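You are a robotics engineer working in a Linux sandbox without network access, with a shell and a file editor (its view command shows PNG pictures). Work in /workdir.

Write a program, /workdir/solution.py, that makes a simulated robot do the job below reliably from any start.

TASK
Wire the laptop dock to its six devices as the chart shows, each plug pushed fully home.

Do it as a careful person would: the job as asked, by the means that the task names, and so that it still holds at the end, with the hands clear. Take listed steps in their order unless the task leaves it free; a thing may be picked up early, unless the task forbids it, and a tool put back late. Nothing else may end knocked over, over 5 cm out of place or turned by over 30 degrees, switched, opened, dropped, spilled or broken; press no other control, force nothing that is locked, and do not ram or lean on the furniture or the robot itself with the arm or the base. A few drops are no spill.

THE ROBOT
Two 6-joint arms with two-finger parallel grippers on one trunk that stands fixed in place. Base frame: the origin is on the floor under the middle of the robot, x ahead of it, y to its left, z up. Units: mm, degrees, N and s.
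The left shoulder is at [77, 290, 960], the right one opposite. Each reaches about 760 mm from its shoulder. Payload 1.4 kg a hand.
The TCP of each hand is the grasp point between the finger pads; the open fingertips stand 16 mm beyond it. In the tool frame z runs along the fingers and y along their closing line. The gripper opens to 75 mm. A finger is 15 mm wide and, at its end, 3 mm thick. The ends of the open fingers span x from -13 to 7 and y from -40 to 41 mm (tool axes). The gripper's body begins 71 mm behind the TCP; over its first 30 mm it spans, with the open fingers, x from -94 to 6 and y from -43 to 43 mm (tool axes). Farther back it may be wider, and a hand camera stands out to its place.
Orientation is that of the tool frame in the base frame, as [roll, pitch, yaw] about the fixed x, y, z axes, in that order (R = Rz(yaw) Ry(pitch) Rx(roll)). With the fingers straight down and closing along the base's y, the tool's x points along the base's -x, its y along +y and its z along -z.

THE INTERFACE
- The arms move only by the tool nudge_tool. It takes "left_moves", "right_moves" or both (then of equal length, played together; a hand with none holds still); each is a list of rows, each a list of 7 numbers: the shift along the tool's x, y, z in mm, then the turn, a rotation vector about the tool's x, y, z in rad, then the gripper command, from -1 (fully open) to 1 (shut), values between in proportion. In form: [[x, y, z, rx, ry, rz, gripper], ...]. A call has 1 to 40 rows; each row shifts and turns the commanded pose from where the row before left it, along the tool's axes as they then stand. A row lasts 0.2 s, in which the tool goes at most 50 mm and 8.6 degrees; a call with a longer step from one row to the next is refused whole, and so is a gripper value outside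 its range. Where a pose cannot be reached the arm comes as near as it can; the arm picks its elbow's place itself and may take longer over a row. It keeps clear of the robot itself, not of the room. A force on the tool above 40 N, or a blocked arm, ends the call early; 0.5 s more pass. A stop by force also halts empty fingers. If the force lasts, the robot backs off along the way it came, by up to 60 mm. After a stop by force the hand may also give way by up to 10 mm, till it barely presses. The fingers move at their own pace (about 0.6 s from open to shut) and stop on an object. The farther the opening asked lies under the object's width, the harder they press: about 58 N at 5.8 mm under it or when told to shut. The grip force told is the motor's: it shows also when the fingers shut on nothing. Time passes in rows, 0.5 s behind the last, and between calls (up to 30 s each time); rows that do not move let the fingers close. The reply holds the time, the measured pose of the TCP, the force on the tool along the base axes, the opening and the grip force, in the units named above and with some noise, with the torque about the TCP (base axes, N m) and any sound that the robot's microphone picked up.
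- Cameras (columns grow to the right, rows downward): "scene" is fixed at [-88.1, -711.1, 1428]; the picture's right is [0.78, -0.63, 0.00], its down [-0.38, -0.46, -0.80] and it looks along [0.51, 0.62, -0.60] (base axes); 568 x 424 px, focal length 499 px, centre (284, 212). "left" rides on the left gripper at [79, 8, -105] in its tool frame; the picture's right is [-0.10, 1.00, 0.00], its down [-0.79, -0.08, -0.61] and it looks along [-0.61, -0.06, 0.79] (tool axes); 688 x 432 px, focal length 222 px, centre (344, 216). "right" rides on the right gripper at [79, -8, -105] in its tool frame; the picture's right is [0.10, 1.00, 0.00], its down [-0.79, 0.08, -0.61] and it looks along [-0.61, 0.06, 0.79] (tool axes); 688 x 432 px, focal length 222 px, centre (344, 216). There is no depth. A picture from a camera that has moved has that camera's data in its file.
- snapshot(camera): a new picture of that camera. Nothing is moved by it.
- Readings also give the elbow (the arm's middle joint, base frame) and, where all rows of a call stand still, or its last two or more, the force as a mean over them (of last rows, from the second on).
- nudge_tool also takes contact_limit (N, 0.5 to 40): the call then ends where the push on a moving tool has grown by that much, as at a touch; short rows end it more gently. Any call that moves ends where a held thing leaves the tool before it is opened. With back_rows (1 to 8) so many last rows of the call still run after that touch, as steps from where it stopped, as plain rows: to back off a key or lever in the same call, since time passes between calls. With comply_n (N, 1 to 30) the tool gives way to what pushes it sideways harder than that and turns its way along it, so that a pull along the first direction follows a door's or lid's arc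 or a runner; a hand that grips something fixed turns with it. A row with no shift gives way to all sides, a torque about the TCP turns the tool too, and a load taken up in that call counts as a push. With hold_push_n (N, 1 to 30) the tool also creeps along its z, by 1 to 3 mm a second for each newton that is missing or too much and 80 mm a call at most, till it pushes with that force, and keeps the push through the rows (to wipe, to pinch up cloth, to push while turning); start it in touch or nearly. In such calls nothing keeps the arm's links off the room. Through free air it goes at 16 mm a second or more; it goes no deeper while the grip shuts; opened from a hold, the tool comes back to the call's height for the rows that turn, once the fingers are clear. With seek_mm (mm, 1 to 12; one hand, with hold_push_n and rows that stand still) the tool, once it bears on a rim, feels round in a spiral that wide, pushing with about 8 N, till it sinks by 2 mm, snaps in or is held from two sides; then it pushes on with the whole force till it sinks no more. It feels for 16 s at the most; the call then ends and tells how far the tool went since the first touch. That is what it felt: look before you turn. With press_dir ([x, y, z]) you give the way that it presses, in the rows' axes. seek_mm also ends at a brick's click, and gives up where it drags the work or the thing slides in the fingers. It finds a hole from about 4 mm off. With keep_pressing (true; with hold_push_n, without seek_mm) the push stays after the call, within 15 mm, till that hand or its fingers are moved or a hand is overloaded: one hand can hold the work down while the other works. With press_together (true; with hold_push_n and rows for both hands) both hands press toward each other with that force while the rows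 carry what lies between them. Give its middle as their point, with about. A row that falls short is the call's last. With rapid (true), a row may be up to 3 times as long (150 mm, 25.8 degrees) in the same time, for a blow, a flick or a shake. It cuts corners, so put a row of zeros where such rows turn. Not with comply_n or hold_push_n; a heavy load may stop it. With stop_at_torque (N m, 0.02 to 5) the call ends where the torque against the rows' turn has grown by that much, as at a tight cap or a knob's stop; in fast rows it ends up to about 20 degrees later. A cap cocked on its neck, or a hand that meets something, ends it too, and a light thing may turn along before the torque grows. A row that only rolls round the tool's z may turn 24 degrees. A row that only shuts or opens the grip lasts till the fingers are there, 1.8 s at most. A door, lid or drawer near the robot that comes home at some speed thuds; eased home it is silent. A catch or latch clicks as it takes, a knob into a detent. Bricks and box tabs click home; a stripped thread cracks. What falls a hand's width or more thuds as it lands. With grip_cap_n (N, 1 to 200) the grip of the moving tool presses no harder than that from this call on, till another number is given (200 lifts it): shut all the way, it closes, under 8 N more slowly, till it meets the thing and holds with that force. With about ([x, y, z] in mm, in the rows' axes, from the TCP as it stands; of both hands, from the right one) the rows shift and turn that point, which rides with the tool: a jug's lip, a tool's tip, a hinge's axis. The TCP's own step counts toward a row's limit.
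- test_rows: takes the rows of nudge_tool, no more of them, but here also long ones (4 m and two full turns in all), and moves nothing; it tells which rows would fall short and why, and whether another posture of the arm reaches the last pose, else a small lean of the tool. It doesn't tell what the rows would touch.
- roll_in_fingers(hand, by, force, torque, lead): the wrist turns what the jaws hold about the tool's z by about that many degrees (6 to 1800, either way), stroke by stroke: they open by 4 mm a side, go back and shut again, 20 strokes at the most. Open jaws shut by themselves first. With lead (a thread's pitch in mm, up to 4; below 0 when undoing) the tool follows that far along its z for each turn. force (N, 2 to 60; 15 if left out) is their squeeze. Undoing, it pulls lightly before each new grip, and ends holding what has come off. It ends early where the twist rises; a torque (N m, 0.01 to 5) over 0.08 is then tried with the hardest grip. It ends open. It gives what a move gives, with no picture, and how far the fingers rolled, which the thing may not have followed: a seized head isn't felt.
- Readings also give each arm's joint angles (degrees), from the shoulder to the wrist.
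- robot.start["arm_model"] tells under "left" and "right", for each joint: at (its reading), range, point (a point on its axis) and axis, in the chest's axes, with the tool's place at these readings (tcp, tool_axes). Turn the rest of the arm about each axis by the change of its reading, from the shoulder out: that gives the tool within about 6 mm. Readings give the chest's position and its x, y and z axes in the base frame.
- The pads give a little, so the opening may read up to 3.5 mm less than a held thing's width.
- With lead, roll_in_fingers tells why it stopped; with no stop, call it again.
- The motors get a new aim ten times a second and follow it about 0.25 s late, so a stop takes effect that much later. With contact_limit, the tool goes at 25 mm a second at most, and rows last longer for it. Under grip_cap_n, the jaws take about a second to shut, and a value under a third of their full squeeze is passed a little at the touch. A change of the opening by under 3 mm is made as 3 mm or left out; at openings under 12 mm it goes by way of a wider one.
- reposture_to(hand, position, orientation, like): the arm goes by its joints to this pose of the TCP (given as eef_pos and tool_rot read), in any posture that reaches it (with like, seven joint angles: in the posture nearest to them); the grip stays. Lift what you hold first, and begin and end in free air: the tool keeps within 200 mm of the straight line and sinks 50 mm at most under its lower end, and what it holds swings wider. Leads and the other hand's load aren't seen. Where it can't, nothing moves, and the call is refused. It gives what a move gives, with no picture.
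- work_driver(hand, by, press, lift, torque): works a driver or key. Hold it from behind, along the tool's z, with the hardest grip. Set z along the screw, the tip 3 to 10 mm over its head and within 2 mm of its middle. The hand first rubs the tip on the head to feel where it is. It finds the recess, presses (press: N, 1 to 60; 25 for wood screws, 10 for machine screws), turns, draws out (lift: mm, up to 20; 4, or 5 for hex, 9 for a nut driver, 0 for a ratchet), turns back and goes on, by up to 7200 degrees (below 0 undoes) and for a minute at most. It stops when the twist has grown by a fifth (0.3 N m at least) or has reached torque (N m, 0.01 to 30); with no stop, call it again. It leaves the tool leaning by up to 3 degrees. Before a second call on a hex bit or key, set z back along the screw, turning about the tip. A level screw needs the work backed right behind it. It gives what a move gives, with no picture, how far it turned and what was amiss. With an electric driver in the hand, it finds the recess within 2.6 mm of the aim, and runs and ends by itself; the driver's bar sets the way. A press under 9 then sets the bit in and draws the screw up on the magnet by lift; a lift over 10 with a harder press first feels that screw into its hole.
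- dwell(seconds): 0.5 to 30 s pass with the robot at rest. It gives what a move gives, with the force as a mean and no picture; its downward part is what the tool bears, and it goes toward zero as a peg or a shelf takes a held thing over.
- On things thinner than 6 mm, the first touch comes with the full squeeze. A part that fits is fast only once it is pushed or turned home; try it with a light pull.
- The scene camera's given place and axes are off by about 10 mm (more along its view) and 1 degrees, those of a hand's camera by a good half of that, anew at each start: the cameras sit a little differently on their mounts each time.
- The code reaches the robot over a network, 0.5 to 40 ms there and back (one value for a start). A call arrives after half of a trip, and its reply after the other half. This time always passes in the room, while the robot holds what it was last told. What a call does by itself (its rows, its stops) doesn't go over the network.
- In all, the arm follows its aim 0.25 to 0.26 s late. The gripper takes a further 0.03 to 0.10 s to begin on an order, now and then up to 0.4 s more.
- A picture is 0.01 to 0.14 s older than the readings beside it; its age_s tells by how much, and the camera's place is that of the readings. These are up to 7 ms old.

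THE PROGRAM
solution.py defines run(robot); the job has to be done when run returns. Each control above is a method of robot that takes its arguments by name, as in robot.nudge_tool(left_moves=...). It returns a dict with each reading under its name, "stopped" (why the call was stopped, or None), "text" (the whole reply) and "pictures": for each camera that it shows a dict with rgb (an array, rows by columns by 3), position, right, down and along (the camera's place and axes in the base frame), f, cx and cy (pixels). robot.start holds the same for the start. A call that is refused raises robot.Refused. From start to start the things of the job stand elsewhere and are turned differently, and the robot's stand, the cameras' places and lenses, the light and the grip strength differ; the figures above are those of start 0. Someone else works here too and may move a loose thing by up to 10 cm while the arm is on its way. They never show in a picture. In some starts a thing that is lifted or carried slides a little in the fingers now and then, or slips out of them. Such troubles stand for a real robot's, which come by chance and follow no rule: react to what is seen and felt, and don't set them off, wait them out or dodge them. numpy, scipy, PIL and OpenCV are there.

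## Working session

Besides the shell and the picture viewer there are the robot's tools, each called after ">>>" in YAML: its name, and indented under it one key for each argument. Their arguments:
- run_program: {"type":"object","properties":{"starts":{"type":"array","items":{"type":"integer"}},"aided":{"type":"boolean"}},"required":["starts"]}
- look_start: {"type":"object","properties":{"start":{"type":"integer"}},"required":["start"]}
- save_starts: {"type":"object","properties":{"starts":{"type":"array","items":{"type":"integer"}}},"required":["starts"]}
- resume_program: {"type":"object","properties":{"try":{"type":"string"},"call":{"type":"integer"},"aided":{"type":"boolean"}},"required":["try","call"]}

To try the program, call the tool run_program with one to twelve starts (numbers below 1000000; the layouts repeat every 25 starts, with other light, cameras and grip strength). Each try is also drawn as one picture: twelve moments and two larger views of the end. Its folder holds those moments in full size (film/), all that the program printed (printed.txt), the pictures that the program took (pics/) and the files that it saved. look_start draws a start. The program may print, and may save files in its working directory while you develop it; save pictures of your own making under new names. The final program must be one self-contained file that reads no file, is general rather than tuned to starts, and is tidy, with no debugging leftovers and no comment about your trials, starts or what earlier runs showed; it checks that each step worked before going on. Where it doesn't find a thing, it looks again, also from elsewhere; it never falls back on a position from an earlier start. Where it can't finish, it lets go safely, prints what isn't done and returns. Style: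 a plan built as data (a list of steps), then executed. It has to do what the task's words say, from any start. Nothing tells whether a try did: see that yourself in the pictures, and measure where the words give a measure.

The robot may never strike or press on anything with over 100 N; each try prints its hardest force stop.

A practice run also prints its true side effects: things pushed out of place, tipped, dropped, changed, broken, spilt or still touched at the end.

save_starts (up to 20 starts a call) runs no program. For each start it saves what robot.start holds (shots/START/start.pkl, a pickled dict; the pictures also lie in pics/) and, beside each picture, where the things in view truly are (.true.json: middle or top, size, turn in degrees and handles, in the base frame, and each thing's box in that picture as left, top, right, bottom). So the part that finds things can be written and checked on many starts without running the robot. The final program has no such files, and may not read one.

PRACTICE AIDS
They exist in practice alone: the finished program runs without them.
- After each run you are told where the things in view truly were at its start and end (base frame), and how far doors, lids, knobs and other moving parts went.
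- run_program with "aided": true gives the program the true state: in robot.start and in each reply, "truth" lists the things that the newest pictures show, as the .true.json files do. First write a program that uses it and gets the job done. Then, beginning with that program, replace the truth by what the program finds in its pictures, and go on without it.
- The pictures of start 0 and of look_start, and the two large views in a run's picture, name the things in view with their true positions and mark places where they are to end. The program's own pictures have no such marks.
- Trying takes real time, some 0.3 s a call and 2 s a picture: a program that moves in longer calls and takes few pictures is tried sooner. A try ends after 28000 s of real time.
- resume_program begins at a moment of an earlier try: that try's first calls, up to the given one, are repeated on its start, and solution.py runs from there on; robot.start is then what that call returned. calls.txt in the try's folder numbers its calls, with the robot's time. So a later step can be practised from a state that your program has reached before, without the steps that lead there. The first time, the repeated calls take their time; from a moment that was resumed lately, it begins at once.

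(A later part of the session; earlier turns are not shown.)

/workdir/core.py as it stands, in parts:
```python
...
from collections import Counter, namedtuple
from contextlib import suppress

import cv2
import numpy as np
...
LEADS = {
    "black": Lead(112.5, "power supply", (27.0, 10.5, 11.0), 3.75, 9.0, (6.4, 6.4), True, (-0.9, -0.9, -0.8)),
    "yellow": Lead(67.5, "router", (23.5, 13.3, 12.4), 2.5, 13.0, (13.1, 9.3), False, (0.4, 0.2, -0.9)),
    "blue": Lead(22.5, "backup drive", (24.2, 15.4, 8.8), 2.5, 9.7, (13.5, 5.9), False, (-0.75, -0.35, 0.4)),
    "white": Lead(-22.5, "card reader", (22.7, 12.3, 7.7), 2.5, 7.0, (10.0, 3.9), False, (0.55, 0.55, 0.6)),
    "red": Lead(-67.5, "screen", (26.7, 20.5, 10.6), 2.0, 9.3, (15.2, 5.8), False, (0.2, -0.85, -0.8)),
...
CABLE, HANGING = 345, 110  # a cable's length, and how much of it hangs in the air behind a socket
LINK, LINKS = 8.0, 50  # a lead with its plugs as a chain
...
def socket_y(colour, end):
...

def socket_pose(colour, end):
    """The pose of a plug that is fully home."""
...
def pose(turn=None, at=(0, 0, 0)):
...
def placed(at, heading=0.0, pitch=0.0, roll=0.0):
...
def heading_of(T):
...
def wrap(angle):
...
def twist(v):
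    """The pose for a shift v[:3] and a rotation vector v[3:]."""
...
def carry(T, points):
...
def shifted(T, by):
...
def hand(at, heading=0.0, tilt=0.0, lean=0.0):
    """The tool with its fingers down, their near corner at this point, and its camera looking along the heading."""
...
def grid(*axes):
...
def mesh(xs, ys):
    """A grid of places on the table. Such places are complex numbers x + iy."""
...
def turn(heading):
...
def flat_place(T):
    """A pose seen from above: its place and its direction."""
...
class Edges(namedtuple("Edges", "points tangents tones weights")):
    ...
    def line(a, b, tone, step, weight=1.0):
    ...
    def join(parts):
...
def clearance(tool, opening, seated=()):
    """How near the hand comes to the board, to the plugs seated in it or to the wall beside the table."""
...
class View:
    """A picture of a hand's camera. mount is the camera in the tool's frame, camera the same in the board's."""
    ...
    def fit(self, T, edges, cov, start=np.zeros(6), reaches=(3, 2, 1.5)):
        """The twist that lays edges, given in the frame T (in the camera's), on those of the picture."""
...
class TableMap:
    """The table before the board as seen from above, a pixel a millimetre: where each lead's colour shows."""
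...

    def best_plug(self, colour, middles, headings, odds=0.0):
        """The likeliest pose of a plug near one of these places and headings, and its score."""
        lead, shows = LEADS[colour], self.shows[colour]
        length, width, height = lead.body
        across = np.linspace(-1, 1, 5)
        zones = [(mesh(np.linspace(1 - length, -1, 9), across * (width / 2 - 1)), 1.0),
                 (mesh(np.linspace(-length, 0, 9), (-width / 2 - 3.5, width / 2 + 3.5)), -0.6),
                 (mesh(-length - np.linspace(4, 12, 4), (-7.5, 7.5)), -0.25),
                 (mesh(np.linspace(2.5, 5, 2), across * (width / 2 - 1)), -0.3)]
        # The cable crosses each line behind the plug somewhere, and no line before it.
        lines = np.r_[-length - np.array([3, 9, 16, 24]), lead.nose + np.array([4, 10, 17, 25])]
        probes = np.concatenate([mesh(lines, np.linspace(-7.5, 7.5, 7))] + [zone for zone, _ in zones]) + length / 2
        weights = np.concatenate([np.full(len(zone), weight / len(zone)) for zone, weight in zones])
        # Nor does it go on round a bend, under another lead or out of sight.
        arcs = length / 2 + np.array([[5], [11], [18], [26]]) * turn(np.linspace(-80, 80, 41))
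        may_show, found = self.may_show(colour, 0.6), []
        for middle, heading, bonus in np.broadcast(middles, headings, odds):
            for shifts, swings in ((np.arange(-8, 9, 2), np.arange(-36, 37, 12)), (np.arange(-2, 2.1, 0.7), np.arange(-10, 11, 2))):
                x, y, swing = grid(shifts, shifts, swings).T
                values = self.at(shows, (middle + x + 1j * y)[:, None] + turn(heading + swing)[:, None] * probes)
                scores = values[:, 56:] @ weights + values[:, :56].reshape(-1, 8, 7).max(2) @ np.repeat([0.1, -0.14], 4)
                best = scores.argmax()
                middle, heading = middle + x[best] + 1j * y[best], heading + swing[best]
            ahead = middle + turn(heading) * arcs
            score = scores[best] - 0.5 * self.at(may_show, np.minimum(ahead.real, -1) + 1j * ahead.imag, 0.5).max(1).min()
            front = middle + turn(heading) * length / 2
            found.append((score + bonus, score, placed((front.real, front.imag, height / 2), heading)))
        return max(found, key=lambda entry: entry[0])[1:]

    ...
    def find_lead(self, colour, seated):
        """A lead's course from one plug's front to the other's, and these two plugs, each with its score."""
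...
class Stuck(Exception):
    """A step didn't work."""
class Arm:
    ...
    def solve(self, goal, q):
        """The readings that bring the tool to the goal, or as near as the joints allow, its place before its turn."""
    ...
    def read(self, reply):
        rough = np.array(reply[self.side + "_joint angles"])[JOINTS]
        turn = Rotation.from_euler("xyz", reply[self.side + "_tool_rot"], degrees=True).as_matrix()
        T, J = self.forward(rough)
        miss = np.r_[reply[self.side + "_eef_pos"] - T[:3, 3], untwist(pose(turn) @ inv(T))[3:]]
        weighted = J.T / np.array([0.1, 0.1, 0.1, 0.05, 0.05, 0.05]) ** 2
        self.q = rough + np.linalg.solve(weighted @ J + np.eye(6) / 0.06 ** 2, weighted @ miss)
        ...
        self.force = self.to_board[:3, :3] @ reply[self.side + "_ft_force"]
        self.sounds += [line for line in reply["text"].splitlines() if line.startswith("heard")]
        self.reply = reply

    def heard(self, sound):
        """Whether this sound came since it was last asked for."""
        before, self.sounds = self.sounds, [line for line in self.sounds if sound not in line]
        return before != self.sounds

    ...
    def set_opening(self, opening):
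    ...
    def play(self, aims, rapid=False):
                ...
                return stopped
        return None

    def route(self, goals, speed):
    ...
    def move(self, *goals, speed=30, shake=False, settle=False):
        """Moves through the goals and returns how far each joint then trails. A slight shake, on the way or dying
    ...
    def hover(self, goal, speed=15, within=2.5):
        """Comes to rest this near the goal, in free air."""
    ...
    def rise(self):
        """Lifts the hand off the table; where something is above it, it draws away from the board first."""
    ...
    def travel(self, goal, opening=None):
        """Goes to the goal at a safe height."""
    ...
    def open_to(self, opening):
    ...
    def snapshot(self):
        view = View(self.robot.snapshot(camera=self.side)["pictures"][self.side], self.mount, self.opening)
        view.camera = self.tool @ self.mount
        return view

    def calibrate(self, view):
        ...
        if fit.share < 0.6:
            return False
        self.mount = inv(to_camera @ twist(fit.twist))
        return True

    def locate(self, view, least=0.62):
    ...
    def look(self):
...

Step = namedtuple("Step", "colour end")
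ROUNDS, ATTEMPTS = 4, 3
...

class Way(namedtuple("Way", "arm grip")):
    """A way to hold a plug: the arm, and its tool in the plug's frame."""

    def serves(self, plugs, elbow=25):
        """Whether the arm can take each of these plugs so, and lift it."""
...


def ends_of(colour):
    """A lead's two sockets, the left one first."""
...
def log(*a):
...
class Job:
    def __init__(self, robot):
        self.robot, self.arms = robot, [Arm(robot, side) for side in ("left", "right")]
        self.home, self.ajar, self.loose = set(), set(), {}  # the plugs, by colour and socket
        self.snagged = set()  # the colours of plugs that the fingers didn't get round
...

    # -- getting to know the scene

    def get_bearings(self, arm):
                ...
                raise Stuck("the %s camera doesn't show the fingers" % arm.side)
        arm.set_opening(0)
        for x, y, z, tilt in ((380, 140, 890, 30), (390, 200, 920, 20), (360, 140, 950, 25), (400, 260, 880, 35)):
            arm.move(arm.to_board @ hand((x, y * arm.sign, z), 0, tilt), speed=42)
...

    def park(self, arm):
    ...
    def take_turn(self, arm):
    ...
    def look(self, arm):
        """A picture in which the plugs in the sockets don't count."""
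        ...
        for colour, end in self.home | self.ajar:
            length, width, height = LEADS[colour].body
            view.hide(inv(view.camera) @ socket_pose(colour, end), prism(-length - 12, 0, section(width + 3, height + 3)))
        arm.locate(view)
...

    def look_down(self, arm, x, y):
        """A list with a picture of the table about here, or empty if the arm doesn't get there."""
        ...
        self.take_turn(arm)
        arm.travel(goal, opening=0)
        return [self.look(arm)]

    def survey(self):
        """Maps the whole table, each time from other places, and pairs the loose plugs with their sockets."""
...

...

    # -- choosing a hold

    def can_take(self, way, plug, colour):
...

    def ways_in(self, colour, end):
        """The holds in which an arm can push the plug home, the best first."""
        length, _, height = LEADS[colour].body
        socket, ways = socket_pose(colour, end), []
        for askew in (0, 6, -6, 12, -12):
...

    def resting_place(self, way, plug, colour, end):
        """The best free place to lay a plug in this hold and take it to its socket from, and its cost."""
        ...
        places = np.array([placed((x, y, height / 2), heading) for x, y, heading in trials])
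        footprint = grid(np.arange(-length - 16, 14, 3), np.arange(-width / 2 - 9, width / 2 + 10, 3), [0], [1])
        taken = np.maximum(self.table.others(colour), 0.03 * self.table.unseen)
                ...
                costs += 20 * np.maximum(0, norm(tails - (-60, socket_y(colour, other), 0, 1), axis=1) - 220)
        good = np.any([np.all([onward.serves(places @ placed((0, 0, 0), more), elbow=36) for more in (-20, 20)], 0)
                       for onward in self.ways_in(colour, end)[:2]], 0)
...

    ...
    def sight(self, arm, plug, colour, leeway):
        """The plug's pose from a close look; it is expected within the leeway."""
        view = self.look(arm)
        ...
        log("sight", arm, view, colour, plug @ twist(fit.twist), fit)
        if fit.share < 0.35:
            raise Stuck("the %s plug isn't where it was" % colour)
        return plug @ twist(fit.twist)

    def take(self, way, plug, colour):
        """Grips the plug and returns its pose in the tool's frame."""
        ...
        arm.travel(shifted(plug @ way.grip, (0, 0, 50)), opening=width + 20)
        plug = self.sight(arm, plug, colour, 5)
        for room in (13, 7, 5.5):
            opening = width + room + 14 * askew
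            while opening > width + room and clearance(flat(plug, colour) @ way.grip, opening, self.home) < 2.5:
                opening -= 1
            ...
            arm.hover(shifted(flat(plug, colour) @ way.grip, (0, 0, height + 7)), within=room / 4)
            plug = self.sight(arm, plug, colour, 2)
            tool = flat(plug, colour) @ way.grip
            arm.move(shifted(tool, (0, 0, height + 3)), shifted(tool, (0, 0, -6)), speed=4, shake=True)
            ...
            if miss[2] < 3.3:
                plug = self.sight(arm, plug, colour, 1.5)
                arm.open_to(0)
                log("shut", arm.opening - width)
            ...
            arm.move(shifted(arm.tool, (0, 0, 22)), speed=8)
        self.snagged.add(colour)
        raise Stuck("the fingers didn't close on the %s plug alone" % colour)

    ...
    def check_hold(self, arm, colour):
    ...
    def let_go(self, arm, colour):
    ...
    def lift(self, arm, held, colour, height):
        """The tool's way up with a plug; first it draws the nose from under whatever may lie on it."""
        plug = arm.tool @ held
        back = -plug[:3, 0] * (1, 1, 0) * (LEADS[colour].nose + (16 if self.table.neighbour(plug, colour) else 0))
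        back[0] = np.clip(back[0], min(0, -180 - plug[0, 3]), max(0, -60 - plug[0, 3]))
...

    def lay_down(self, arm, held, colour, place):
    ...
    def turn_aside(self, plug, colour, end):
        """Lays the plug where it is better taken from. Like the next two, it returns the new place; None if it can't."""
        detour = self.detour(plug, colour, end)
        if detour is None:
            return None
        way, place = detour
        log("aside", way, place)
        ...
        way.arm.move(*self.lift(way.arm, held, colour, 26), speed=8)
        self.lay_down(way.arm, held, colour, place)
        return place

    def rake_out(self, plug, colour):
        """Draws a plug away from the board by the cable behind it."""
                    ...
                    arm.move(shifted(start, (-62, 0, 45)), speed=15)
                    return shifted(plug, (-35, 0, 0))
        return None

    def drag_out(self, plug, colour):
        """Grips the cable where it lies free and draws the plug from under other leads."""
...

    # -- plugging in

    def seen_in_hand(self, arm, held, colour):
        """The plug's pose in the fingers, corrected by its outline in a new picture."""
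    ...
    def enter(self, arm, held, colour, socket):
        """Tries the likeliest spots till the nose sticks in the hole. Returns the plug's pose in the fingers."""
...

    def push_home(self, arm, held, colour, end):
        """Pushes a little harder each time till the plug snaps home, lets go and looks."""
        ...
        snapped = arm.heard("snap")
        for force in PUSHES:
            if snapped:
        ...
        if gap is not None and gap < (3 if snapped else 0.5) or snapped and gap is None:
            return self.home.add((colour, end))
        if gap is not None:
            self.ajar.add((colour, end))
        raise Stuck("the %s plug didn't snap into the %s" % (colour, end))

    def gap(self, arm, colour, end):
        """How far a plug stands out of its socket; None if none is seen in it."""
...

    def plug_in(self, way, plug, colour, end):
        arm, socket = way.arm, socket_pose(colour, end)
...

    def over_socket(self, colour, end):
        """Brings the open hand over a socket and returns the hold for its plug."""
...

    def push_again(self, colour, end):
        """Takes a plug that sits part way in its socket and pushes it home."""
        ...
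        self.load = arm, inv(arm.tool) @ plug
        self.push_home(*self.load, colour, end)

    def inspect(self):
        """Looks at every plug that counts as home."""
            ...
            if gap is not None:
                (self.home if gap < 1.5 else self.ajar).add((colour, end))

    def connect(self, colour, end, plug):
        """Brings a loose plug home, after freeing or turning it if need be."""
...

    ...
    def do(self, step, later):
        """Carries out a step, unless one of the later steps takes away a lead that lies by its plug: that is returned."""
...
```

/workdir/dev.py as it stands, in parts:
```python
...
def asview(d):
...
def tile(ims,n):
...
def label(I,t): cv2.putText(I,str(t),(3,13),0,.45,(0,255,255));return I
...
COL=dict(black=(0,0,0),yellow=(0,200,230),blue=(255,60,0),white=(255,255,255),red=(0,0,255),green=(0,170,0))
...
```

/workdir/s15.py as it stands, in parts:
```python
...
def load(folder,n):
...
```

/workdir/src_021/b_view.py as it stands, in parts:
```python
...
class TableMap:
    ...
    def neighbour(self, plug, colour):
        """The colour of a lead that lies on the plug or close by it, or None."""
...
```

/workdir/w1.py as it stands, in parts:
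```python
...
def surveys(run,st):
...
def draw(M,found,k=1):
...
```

```bash
cd /workdir; cat > src/b_wires.py <<'E'


# ---------------------------------------------------------------------------------------------- the leads

Step = namedtuple("Step", "colour end")
BENDING, WAVES = 7e4, 0.15  # a cable's stiffness over its drag on the table, and the kink that it keeps, in radians


class Wire(namedtuple("Wire", "colour ends tied course under foreseen")):
    """A lead as it was seen, or as it is foreseen to lie (in one case or many). From its first plug to its last:
    their sockets, whether they are in them, the joints of its course, and which of these lie under another lead."""

    def starting_at(self, end):
        if end == self.ends[0]:
            return self
        return self._replace(ends=self.ends[::-1], tied=self.tied[::-1], course=self.course[..., ::-1], under=self.under[::-1])

    def loose_ends(self):
        return [self.starting_at(end) for end, tied in zip(self.ends, self.tied) if not tied]

    @property
    def head(self):
        """The first plug's place and direction."""
        return self.course[..., 0], np.exp(1j * np.angle(self.course[..., 0] - self.course[..., 3]))

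    @property
    def socket(self):
        return 1j * socket_y(self.colour, self.ends[0])

    def gaps(self, points):
        """How far the points lie from the lead; where it hangs in the air it needs more room."""
        length, width, _ = LEADS[self.colour].body
        along, course = LINK * np.arange(-1, LINKS + 2), self.course
        first, last = (np.interp(along, (length, length + LINK), (width / 2, 2.3))
                       + tied * np.interp(along, (HANGING - 30, HANGING + 30), (10, 0)) for tied in self.tied)
        noses = 2 * course[..., [0, -1]] - course[..., [1, -2]]
        spine = np.concatenate([noses[..., :1], course, noses[..., 1:]], -1)
        return (abs(points[..., None] - spine[..., None, :]) - np.maximum(first, last[::-1])).min(-1)

    def crowds(self, colour, front, ahead, doubt=4):
        """From 0 to 1, how much the lead is in the way of fingers that take such a plug here."""
        length, width, _ = LEADS[colour].body
        axis = front[..., None] + ahead[..., None] * (LEADS[colour].nose, 0, -8, -16, -length, -length - 8)
        room = (self.gaps(axis) - (0, width / 2 - 3, width / 2, width / 2, width / 2, width / 2 - 2)).min(-1)
        return np.clip(0.5 + (5 - room) / (2 * doubt), 0, 1)

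    def hindered_by(self, other):
        """How much another lead is in the way of taking the first plug to its socket: it lies on it or by it, or it
        would be caught in the bight behind it."""
        crossed = (other.gaps(self.course[..., 4:17]) < 4) & (self.under[4:17] | other.foreseen)
        barred = other.gaps(np.linspace(self.course[..., 0], self.socket - 45, 30, axis=-1)).min(-1) < 4
        crowded = other.crowds(self.colour, *self.head, 18 if self.foreseen or other.foreseen else 4)
        return np.maximum(crowded, 0.8 * (crossed.any(-1) & barred))

    def drags(self, other):
        """Whether the last plug would be drawn through under another lead, and might take it along."""
        passed = abs(self.course - self.socket) > CABLE
        return ((other.gaps(self.course) < 4) & (self.under | other.foreseen) & passed).any(-1)

    def hinders(self, others):
        return sum(end.hindered_by(self) for other in others for end in other.loose_ends())

    def led(self, held, tracks):
        """The lead after its joints numbered held were led along each of the tracks (track, moment, joint).
        It is taken for a wavy, springy chain that rubs on the table."""
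        count, fixed = LINKS + 1, slice(LINKS + 1 - 4 * self.tied[1], None)
        drag, moves = np.ones(count), np.zeros((len(tracks), count), complex)
        drag[held] = drag[fixed] = 1e4
        kinks = np.diff(np.eye(LINKS), axis=0)
        springs = np.pad(BENDING * kinks.T * np.r_[[30] * 3, np.ones(count - 8), [30] * 3] @ kinks, (2, 0))
        waves = np.r_[0, np.cumsum(np.clip(kinks @ np.unwrap(np.angle(np.diff(self.course))), -WAVES, WAVES))]
        courses = np.tile(self.course, (len(tracks), 1))
        for places in tracks.transpose(1, 0, 2):
            links = np.diff(courses)
            moves[:, held], moves[:, fixed] = places - courses[:, held], (self.course - courses)[:, fixed]
            slopes = np.dstack([np.broadcast_to((1, 1j), (*courses.shape, 2)), 1j * np.tri(count, LINKS, -1) * links[:, None]])
            weighted = slopes.conj().transpose(0, 2, 1) * drag
            pull = (weighted @ moves[..., None]).real - springs[:, 2:] @ (np.unwrap(np.angle(links)) - waves)[..., None]
            step = np.linalg.solve((weighted @ slopes).real + springs, pull)[..., 0]
            courses = np.cumsum(np.c_[courses[:, 0] + step[:, :2] @ (1, 1j), links * np.exp(1j * step[:, 2:])], axis=1)
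        return self._replace(course=courses, foreseen=True)

    def plugged(self, others, allowed=lambda stop: True):
        """The lead after its first plug was carried home, and the stop (x, y, heading) on the way. On a long way that
        is the one which lays the cable least in the way of other plugs."""
        front, ahead = self.head
        start, y = np.array([front.real, front.imag, np.angle(ahead, deg=True)]), self.socket.imag
        stops = [0.35 * start + 0.65 * np.array([-65, y, 0])]
        if (y - front.imag) * ahead.imag > 100:
            stops += filter(allowed, (np.r_[x, stops[0][1:]] for x in (-110, -135, -160, -185)))
        routes = np.array([[start, stop, (-65, y, 0), (0, y, 0)] for stop in stops])
        counts = (abs(np.diff(routes, axis=1)).max((0, 2)) / 15).astype(int) + 1
        poses = np.hstack([np.linspace(routes[:, i], routes[:, i + 1], n + 1, axis=1)[:, 1:] for i, n in enumerate(counts)])
        tracks = (poses[..., :2] @ (1, 1j))[..., None] - turn(poses[..., 2:]) * abs(self.course[[0, 3]] - front)
        after = self.led([0, 3], tracks)._replace(tied=(True, self.tied[1]))
        costs = after.hinders(others) + 0.03 * np.arange(len(stops))
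        best = np.argmin(costs + sum(end.hindered_by(other) for end in after.loose_ends() for other in others))
        return after._replace(course=after.course[best]), stops[best]


def best_order(steps, wires, delays):
    """The steps in the order in which the leads are least in each other's way, the given order breaking ties.
    delays: how much each step should be put off."""
    @cache
    def foreseen(colour, done):
        if not done:
            return wires[colour]
        return foreseen(colour, done[:-1]).starting_at(done[-1]).plugged([w for c, w in wires.items() if c != colour])[0]

    @cache
    def cost(step, done, colour, its_done):
        wire = foreseen(step.colour, done).starting_at(step.end)
        if colour != step.colour:
            return wire.hindered_by(foreseen(colour, its_done)) + 0.5 * wire.drags(foreseen(colour, its_done))
        front, ahead = wire.head
        doubling_back = 0 if wire.tied[1] else ((front - wire.socket) / ahead).real
        return (max(0, doubling_back - 120) / 120) ** 2

    @cache
    def best_from(state):
        done, options = dict(state), []
        left = [step for step in steps if step.end not in done[step.colour]]
        for step in left:
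            own = done[step.colour]
            later, order = best_from(tuple({**done, step.colour: own + (step.end,)}.items()))
            now = sum(cost(step, own, *other) for other in state) + len(left) * (delays[step] + 0.002 * steps.index(step))
            options.append((now + later, [step] + order))
        return min(options, default=(0, []))

    return best_from(tuple((colour, ()) for colour in wires))[1]
E
python3 - <<'E'
s=open('src/a_geometry.py').read()
s=s.replace('from contextlib import suppress\n','from contextlib import suppress\nfrom functools import cache\n')
open('src/a_geometry.py','w').write(s)

s=open('src/b_view.py').read()
s=s.replace('''    def best_plug(self''','''    def covered(self, colour, course):
        """Which joints of a lead's course lie under another lead."""
        nearby = course[:, None] + np.gradient(course)[:, None] * np.linspace(-1.2, 1.2, 13)
        return (self.at(self.others(colour) - self.leads[colour], nearby) > 0.25).any(1)

    def best_plug(self''')
open('src/b_view.py','w').write(s)

s=open('src/c_arm.py').read()
s=s.replace('''        view = View(self.robot.snapshot(camera=self.side)["pictures"][self.side], self.mount, self.opening)
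''','''        reply = self.robot.snapshot(camera=self.side)
        self.listen(reply)
        view = View(reply["pictures"][self.side], self.mount, self.opening)
''')
s=s.replace('''        self.sounds += [line for line in reply["text"].splitlines() if line.startswith("heard")]
        self.reply = reply
''','''        self.reply = reply
        self.listen(reply)

    def listen(self, reply):
        self.sounds += [line for line in reply["text"].splitlines() if line.startswith("heard")]
''')
open('src/c_arm.py','w').write(s)

s=open('src/d_job.py').read()
def cut(a,b,new):
    global s
    i=s.index(a);j=s.index(b,i) if b else len(s)
    s=s[:i]+new+s[j:]
cut('Step = namedtuple','SPOTS =','''MOST_TRIES = 12  # at one step, counting the moves that only free or turn its plug
SURVEYS = (((-120, 130), (-120, 390)), ((-60, 40), (-120, 230), (-60, 330), (-120, 470)))  # to each side
CLEAR = 0.65  # the score of a plug that is clearly seen
PUSH, PUSHES = np.array([1, 0, -0.05]), (22, 29, 33, 36, 36)  # the way of a push, and its forces in N
''')
cut('        self.home, self.ajar, self.loose','    # -- getting','''        self.home, self.ajar, self.snagged = set(), set(), set()  # snagged: the fingers didn't get round its plug
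        self.table, self.wires, self.loose, self.load = None, {}, {}, None
        self.tries, self.troubles, self.chance = Counter(), {}, np.random.default_rng(0)

''')
s=s.replace('arm.travel(goal, opening=0)\n        return [self.look(arm)]','arm.travel(goal, opening=7)\n        return [self.look(arm)]')
s=s.replace('        arm.set_opening(0)\n        for x, y, z, tilt','        arm.set_opening(7)\n        for x, y, z, tilt')
cut('    def survey(self)','    # -- choosing a hold','''    def survey(self, places):
        """Pictures of the table from over these places on each side."""
        arms = sorted(self.arms, key=lambda arm: arm.tool[2, 3])
        return [view for arm in arms for x, y in places for view in self.look_down(arm, x, y * arm.sign)]

    def map_leads(self, views):
        """Finds how the leads lie, and pairs each loose plug with a socket: left with left."""
        seated = self.home | self.ajar
        self.table, self.loose = TableMap(views, seated), {}
        for colour in LEADS:
            ends = sorted(ends_of(colour), key=lambda end: (colour, end) not in seated)
            tied = tuple((colour, end) in seated for end in ends)
            course, plugs = self.table.find_lead(colour, ends[:sum(tied)])
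            if plugs[1][0] == np.inf > plugs[0][0] or not any(tied) and course[0].imag < course[-1].imag:
                course, plugs = course[::-1], plugs[::-1]
            self.wires[colour] = Wire(colour, tuple(ends), tied, course, self.table.covered(colour, course), False)
            self.loose.update({Step(colour, end): plug for end, plug in zip(ends, plugs) if (colour, end) not in seated})

    def others(self, colour):
        return [wire for wire in self.wires.values() if wire.colour != colour]

    def arms_for(self, y):
        return sorted(self.arms, key=lambda arm: -arm.sign * carry(inv(arm.to_board), (0, y, 0))[1])

''')
cut('        footprint = grid(','        good = np.any(','''        fronts, aheads = trials[:, :2] @ (1, 1j), turn(trials[:, 2])
        tails, tail = fronts - (length + 40) * aheads, carry(plug, (-length - 40, 0, 0))[:2] @ (1, 1j)
        costs = (400 * sum(other.crowds(colour, fronts, aheads, 14) for other in self.others(colour))
                 + abs(wrap(trials[:, 2] - heading_of(plug))) + 0.5 * abs(tails - tail)
                 + 20 * np.maximum(0, abs(tails.real + 122) - 72))
        for other in ends_of(colour):
            if (colour, other) in self.home:
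                costs += 20 * np.maximum(0, abs(tails + 60 - 1j * socket_y(colour, other)) - 220)
''')
s=s.replace('''        length, width, height = LEADS[colour].body
        trials = grid(''','''        length, _, height = LEADS[colour].body
        trials = grid(''')
s=s.replace('''        if fit.share < 0.35:
            raise Stuck("the %s plug isn't where it was" % colour)
        return plug @ twist(fit.twist)''','''        return plug @ twist(fit.twist) if fit.share > 0.35 else None''')
s=s.replace('''"""The plug's pose from a close look; it is expected within the leeway."""''','''"""The plug's pose from a close look, or None; it is expected within the leeway."""''')
s=s.replace('''        plug = self.sight(arm, plug, colour, 5)
''','''        plug = self.sight(arm, plug, colour, 5)
        if plug is None:
            raise Snagged("the %s plug doesn't lie as it seemed to" % colour)
''')
s=s.replace('''            plug = self.sight(arm, plug, colour, 2)
''','''            plug = self.sighted(arm, plug, colour, 2)
''').replace('''                plug = self.sight(arm, plug, colour, 1.5)
''','''                plug = self.sighted(arm, plug, colour, 1.5)
''')
s=s.replace('''        return plug @ twist(fit.twist) if fit.share > 0.35 else None''','''        return (plug @ twist(fit.twist), True) if fit.share > 0.35 else (plug, False)''').replace('''from a close look, or None; it is expected within the leeway."""''','''after a close look, and whether it was seen; it is expected within the leeway."""''')
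s=s.replace('''        plug = self.sight(arm, plug, colour, 5)
        if plug is None:''','''        plug, seen = self.sight(arm, plug, colour, 5)
        if not seen:''').replace('plug = self.sighted(','plug, _ = self.sight(')
s=s.replace('''        self.snagged.add(colour)
        raise Stuck("the fingers didn't close''','''        raise Snagged("the fingers didn't close''')
s=s.replace('''class Way(namedtuple''','''class Snagged(Stuck):
    """A plug can't be taken as it lies."""


class Way(namedtuple''')
s=s.replace('''(LEADS[colour].nose + (16 if self.table.neighbour(plug, colour) else 0))''','LEADS[colour].nose')
s=s.replace('''Like the next two, it returns the new place; None if it can't."""''','''Like the next two, it returns whether it found a way to."""''')
s=s.replace('''        if detour is None:
            return None
''','''        if detour is None:
            return False
''').replace('''        self.lay_down(way.arm, held, colour, place)
        return place''','''        self.lay_down(way.arm, held, colour, place)
        return True''')
s=s.replace('''< -70:
            return None''','''< -70:
            return False''').replace('''                    return shifted(plug, (-35, 0, 0))
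        return None''','''                    return True
        return False''')
cut('    def drag_out(self','    # -- plugging in','''    def drags(self, wire):
        """The ways to draw a plug along by its cable, each as its cost, the joint to be gripped and the pull."""
        others, course, options = self.others(wire.colour), wire.course, []
        for joint in range(7, 28, 2):
            along = np.exp(1j * np.angle(course[joint + 1] - course[joint - 1]))
            pulls = along * np.outer(turn(np.arange(-100, 101, 25)), (40, 75, 115)).ravel()
            sweeps = np.linspace(0, pulls, 9, axis=1)[:, 1:]
            after = wire.led([joint - 1, joint + 1], sweeps[..., None] + course[[joint - 1, joint + 1]])
            room = min(other.gaps(course[joint - 2:joint + 3]).min() for other in others)
            shows = self.table.at(self.table.leads[wire.colour], course[joint - 1:joint + 2]).mean()
            ploughed = np.min([other.gaps(course[joint] + sweeps).min(1) for other in others], axis=0)
            stray = np.maximum(abs(after.course[:, :8].real + 120) - 78, 0).max(1) + np.maximum(-222 - after.course.real, 0).max(1)
            taut = abs(course[joint] + pulls - course[-4]) - LINK * (LINKS - joint - 9) if wire.tied[1] else 0
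            costs = (sum(after.hindered_by(other) for other in others) + 0.3 * after.hinders(others) + stray / 25
                     + np.clip((12 - room) / 6, 0, 3) + 3 * (shows < 0.5) + 0.3 * np.clip(1 - ploughed / 10, 0, 1)
                     + np.maximum(taut, 0) / 5 + 0.012 * joint + 0.001 * abs(pulls))
            options += zip(costs + self.chance.uniform(0, 0.1, len(costs)), [joint] * len(costs), pulls)
        return sorted(options, key=lambda option: option[0])

    def drag_out(self, wire, dearest):
        """Grips the cable where it lies free and draws the plug to a free place, if that can be done at this cost."""
        for cost, joint, pull in takewhile(lambda option: option[0] < dearest, self.drags(wire)):
            at, along = wire.course[joint], wire.course[joint - 1] - wire.course[joint + 1]
            spot, pull = placed((at.real, at.imag, 0), np.angle(along, deg=True)), np.array([pull.real, pull.imag, 0])
            for way in (Way(arm, hand((-6.5 * np.cos(np.radians(h)), 0, 0), h)) for h in (0, 180) for arm in self.arms):
                if all(way.serves(shifted(spot, by)) and clearance(shifted(spot, by) @ way.grip, 17, self.home | self.ajar) > 3
                       for by in (0 * pull, pull / 2, pull)):
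                    log("drag", spot, pull, cost)
                    tool = self.take_cable(way, spot, wire.colour)
                    way.arm.move(shifted(tool, (0, 0, 5)), shifted(tool, 1.05 * pull + (0, 0, 5)), speed=6)
                    self.let_go(way.arm, wire.colour)
                    return True
        return False

    def take_cable(self, way, spot, colour):
        """Grips a cable at about this spot and returns the tool's pose."""
        arm, sides = way.arm, np.arange(-12, 13)
        self.take_turn(arm)
        arm.travel(shifted(spot @ way.grip, (0, 0, 60)), opening=17)
        table, (at, along) = TableMap([self.look(arm)], self.home), flat_place(spot)
        shows = table.at(table.leads[colour], at + along * (1j * sides[:, None] + mesh(np.arange(-9, 10, 3), (-1, 1))))
        side = sides[np.argmax(shows.mean(1) - 0.02 * abs(sides))]
        tool = spot @ pose(at=(0, side, 0)) @ way.grip
        arm.hover(shifted(tool, (0, 0, 18)))
        arm.move(shifted(tool, (0, 0, -6)), speed=4, shake=True)
        arm.open_to(0)
        log("cable", float(side), arm.tool[:3, 3] - tool[:3, 3], arm.opening)
        if not 0.8 < arm.opening < 4.5:
            self.let_go(arm, colour)
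            raise Snagged("the fingers didn't close on the %s cable alone" % colour)
        return tool

''')
s=s.replace('def push_home(self, arm, held, colour, end):','def push_home(self, arm, held, colour, end, forces):').replace('        for force in PUSHES:','        for force in forces:')
cut('    def plug_in(self','    def over_socket','''    def plug_in(self, way, plug, wire):
        arm, colour, end = way.arm, wire.colour, wire.ends[0]
        socket = socket_pose(colour, end)
        _, (x, y, heading) = wire.plugged(self.others(colour), lambda stop: way.serves(placed((*stop[:2], 20), stop[2])))
        held = self.take(way, plug, colour)
        drawn, raised = self.lift(arm, held, colour, 50)
        log("via", np.array([x, y, heading]))
        arm.move(drawn, speed=8)
        arm.move(raised, shifted(raised, (min(0, -60 - (raised @ held)[0, 3]), 0, 0)),
                 placed((min(x, -60), y, 54), heading) @ inv(held), shifted(socket, (-65, 0, 25)) @ inv(held), speed=22)
        self.check_hold(arm, colour)
        arm.hover(shifted(socket, (-LEADS[colour].nose - 7, 0, 0)) @ inv(held), speed=12, within=3.5)
        arm.heard("snap")
        self.push_home(arm, self.enter(arm, self.seen_in_hand(arm, held, colour), colour, socket), colour, end, PUSHES[:2])

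''')
s=s.replace('self.push_home(*self.load, colour, end)','self.push_home(*self.load, colour, end, PUSHES)')
s=s.replace('return self.home.add((colour, end))','return self.home.add(Step(colour, end))').replace('self.ajar.add((colour, end))','self.ajar.add(Step(colour, end))').replace('self.ajar).add((colour, end))','self.ajar).add(Step(colour, end))')
cut('    def connect(self',None,'''    def do(self, step):
        """Takes a plug home, or else a part of the way: it frees it, or lays it where it is better taken from."""
        if step in self.ajar:
            return self.push_again(*step)
        (score, plug), wire = self.loose[step], self.wires[step.colour].starting_at(step.end)
        if abs(wire.course[0] - wire.socket) < 35 and abs(heading_of(plug)) < 35:
            if self.gap(self.over_socket(*step).arm, *step) is not None:
                return self.push_again(*step)
        way = next((way for way in self.ways_in(*step) if self.can_take(way, plug, step.colour)), None)
        hindrance = max(wire.hindered_by(other) for other in self.others(step.colour))
        log("connect", *step, plug, way, score, float(hindrance))
        if step in self.snagged or (hindrance > 0.5 or score < CLEAR) and self.tries[step] % 3:
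            self.snagged.discard(step)
            if self.drag_out(wire, 2.0):
                return None
        if way:
            return self.plug_in(way, plug, wire)
        if not (self.turn_aside(plug, *step) or self.drag_out(wire, 1.2) or self.rake_out(plug, step.colour)
                or self.drag_out(wire, 6.0)):
            raise Stuck("no good hold on the %s plug was found" % step.colour)
        return None

    def recover(self, colour, end):
        """Lays down what a hand still holds, lifts the hands off the table and lets any cable drop from them."""
        if self.load:
            arm, held = self.load
            with suppress(Stuck):
                self.check_hold(arm, colour)
                x, _, z = (arm.tool @ held)[:3, 3]
                arm.move(shifted(arm.tool, (min(0, -30 - x), 0, 0)), shifted(arm.tool, (min(0, -70 - x), 0, 45 - z)), speed=10)
                self.lay_down(arm, held, colour, self.resting_place(Way(arm, inv(held)), arm.tool @ held, colour, end)[0])
            if self.load:
                with suppress(Stuck):
                    self.let_go(arm, colour)
        for arm in self.arms:
            arm.rise()
            if 60 < arm.tool[2, 3] < 150:
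                arm.open_to(60)

    # -- the plan

    def missing(self):
        """The steps that aren't done, the dock's from the outside in and then the devices' from the inside out."""
        steps = [Step(colour, end) for colour in LEADS for end in ends_of(colour) if (colour, end) not in self.home]
        return sorted(steps, key=lambda step: abs(socket_y(*step)) * (-1 if step.end == "dock" else 1))

    def plan(self):
        """The steps that are still to be tried, in the best order for the leads as they lie now. Where the first one's
        plug isn't clear to see, it looks from more places."""
        steps = [step for step in self.missing() if self.tries[step] < MOST_TRIES]
        if not steps or self.ajar.intersection(steps):
            return sorted(steps, key=lambda step: step not in self.ajar)
        views = []
        for places in SURVEYS:
            views += self.survey(places)
            self.map_leads(views)
            steps = best_order(steps, self.wires, {step: 0.1 * (self.tries[step] // 5) for step in steps})
            if self.loose[steps[0]][0] > CLEAR:
                break
        log("plan", steps)
        return steps

    def execute(self, plan):
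        """Works through the plan. As each move shifts other leads, too, the rest of it is put in order anew after each."""
        while plan:
            step = plan[0]
            self.tries[step] += 1
            try:
                self.do(step)
            except Stuck as trouble:
                log("stuck", trouble)
                self.troubles[step] = trouble
                if isinstance(trouble, Snagged):
                    self.snagged.add(step)
                self.recover(*step)
            if any([arm.heard("pop") for arm in self.arms]) or len(plan) == 1 and step in self.home:
                self.inspect()
            plan = self.plan()


def run(robot):
    job = Job(robot)
    try:
        for arm in job.arms:
            job.get_bearings(arm)
    except Stuck as trouble:
        print("Nothing is done: %s." % trouble)
        return
    for _ in range(4):
        with suppress(Stuck):
            job.execute(job.plan())
    for arm in job.arms:
        with suppress(Stuck):
            job.park(arm)
    for step in job.missing():
        print("Not done: the %s lead isn't home in the %s (%s)." % (*step, job.troubles.get(step, "its plug wasn't reached")))
''')
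open('src/d_job.py','w').write(s)
s=open('src/a_geometry.py').read()
s=s.replace('from functools import cache\n','from functools import cache\nfrom itertools import takewhile\n')
open('src/a_geometry.py','w').write(s)
E
python3 build.py
cat > w7.py <<'E'
import os;os.environ['OMP_NUM_THREADS']='1';os.environ['OPENBLAS_NUM_THREADS']='1'
from w1 import *
from s15 import load
import core
def offline(run,st,n0=0):
    n,V,home=next(x for x in surveys(run,st) if x[0]>=n0)
    D=f'{run:03d}_start{st}';S=sorted(int(f.split('_')[-1][:-4]) for f in glob.glob('runs/'+D+'/state_*.pkl'))
    job=load(D,max([s for s in S if s<=n] or [S[0]]));job.wires={};job.tries=Counter();job.chance=np.random.default_rng(0)
    job.map_leads([asview(d) for d in V]);return job
def one(st):
    job=offline(21,st);t=time.time();steps=job.missing();order=best_order(steps,job.wires,{s:0 for s in steps});t=time.time()-t
    W=dict(job.wires);out=[]
    for s in order:
        w=W[s.colour].starting_at(s.end);O=[x for c,x in W.items() if c!=s.colour];h=max(w.hindered_by(o) for o in O);d=sum(w.drags(o) for o in O)
        W[s.colour],stop=w.plugged([x for c,x in job.wires.items() if c!=s.colour])
        out.append('%s>%s%s%s%s'%(s.colour[:3],s.end[:2].upper() if s.end!='dock' else 'd','(%.1f)'%h if h>.15 else '','D' if d else '','@%.0f'%stop[0] if stop[0] in (-110,-135,-160,-185) else ''))
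    found={c:(w.course,[p for k,p in job.loose.items() if k.colour==c]) for c,w in job.wires.items()}
    I=draw(job.table,found)
    for c,w in job.wires.items():
        for z in w.course[w.under]: cv2.circle(I,(int(round(job.table.YS[-1]-z.imag)),int(round(-z.real))),4,COL[c],1)
    return '%d %.1fs: '%(st,t)+' '.join(out),label(I[:,90:1090].copy(),st)
if __name__=='__main__':
    R=Pool(2).map(one,(0,2,4,5,6,7,8,9,11,12,13,14))
    print('\n'.join(r[0] for r in R));cv2.imwrite('v/a.png',cv2.resize(tile([r[1] for r in R],2),None,fx=.7,fy=.7,interpolation=cv2.INTER_AREA))
E
python3 w7.py
```

```text
0 0.5s: red>SC@-135 yel>ROD blu>d yel>d(0.2) whi>d red>d gre>d(0.8) blu>BA(0.8) bla>PO bla>d whi>CA(0.8) gre>SP
2 0.6s: yel>RO@-110 gre>d whi>d blu>d yel>d(0.3) red>SCD@-110 bla>d red>d blu>BA(0.8) whi>CA(0.8) gre>SP bla>PO
4 0.5s: bla>d blu>d yel>RO yel>d whi>d gre>d blu>BA(0.8) whi>CA red>SC@-185 red>d gre>SP bla>PO
5 0.6s: red>SCD@-160 bla>d yel>RO(0.6)D@-160 red>d whi>d blu>d gre>SP gre>d yel>d blu>BA(0.8) whi>CA(0.9) bla>PO
6 0.6s: yel>RO@-160 blu>d yel>d(0.6) whi>d gre>d whi>CA red>SCD@-185 blu>BA(0.8) bla>d(0.7) red>d gre>SP bla>PO
7 0.5s: yel>RO gre>d whi>d yel>d(0.6) whi>CA red>SCD@-185 bla>d(0.2) blu>d(1.0) red>d blu>BA(0.8) gre>SP bla>PO
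8 0.6s: bla>d yel>RO@-185 whi>d gre>d(0.5) blu>d yel>d(0.4) whi>CA red>SCD@-135 red>d blu>BA(0.8) gre>SP bla>PO
9 0.5s: bla>d yel>ROD@-135 yel>d whi>d blu>BA whi>CA blu>d(0.4) gre>SP gre>d bla>PO red>SC red>d(0.8)
11 0.7s: yel>RO(0.7) gre>d whi>d whi>CA red>SC(0.6)D@-160 blu>d bla>d yel>d(1.0) red>d blu>BA(0.8) gre>SP bla>PO
12 0.7s: red>SCD yel>ROD@-110 whi>d red>d blu>d bla>d(0.8) yel>d(0.3) blu>BA(0.8) whi>CA(0.8) gre>SP gre>d(0.4) bla>PO
13 0.8s: blu>d yel>ROD@-110 gre>d red>SCD@-185 yel>d whi>d red>d blu>BA(0.8) bla>PO bla>d whi>CA(0.8) gre>SP
14 0.6s: blu>d bla>d yel>RO gre>d yel>d whi>d whi>CA red>SCD@-160 red>d blu>BA(0.8) gre>SP bla>PO
```

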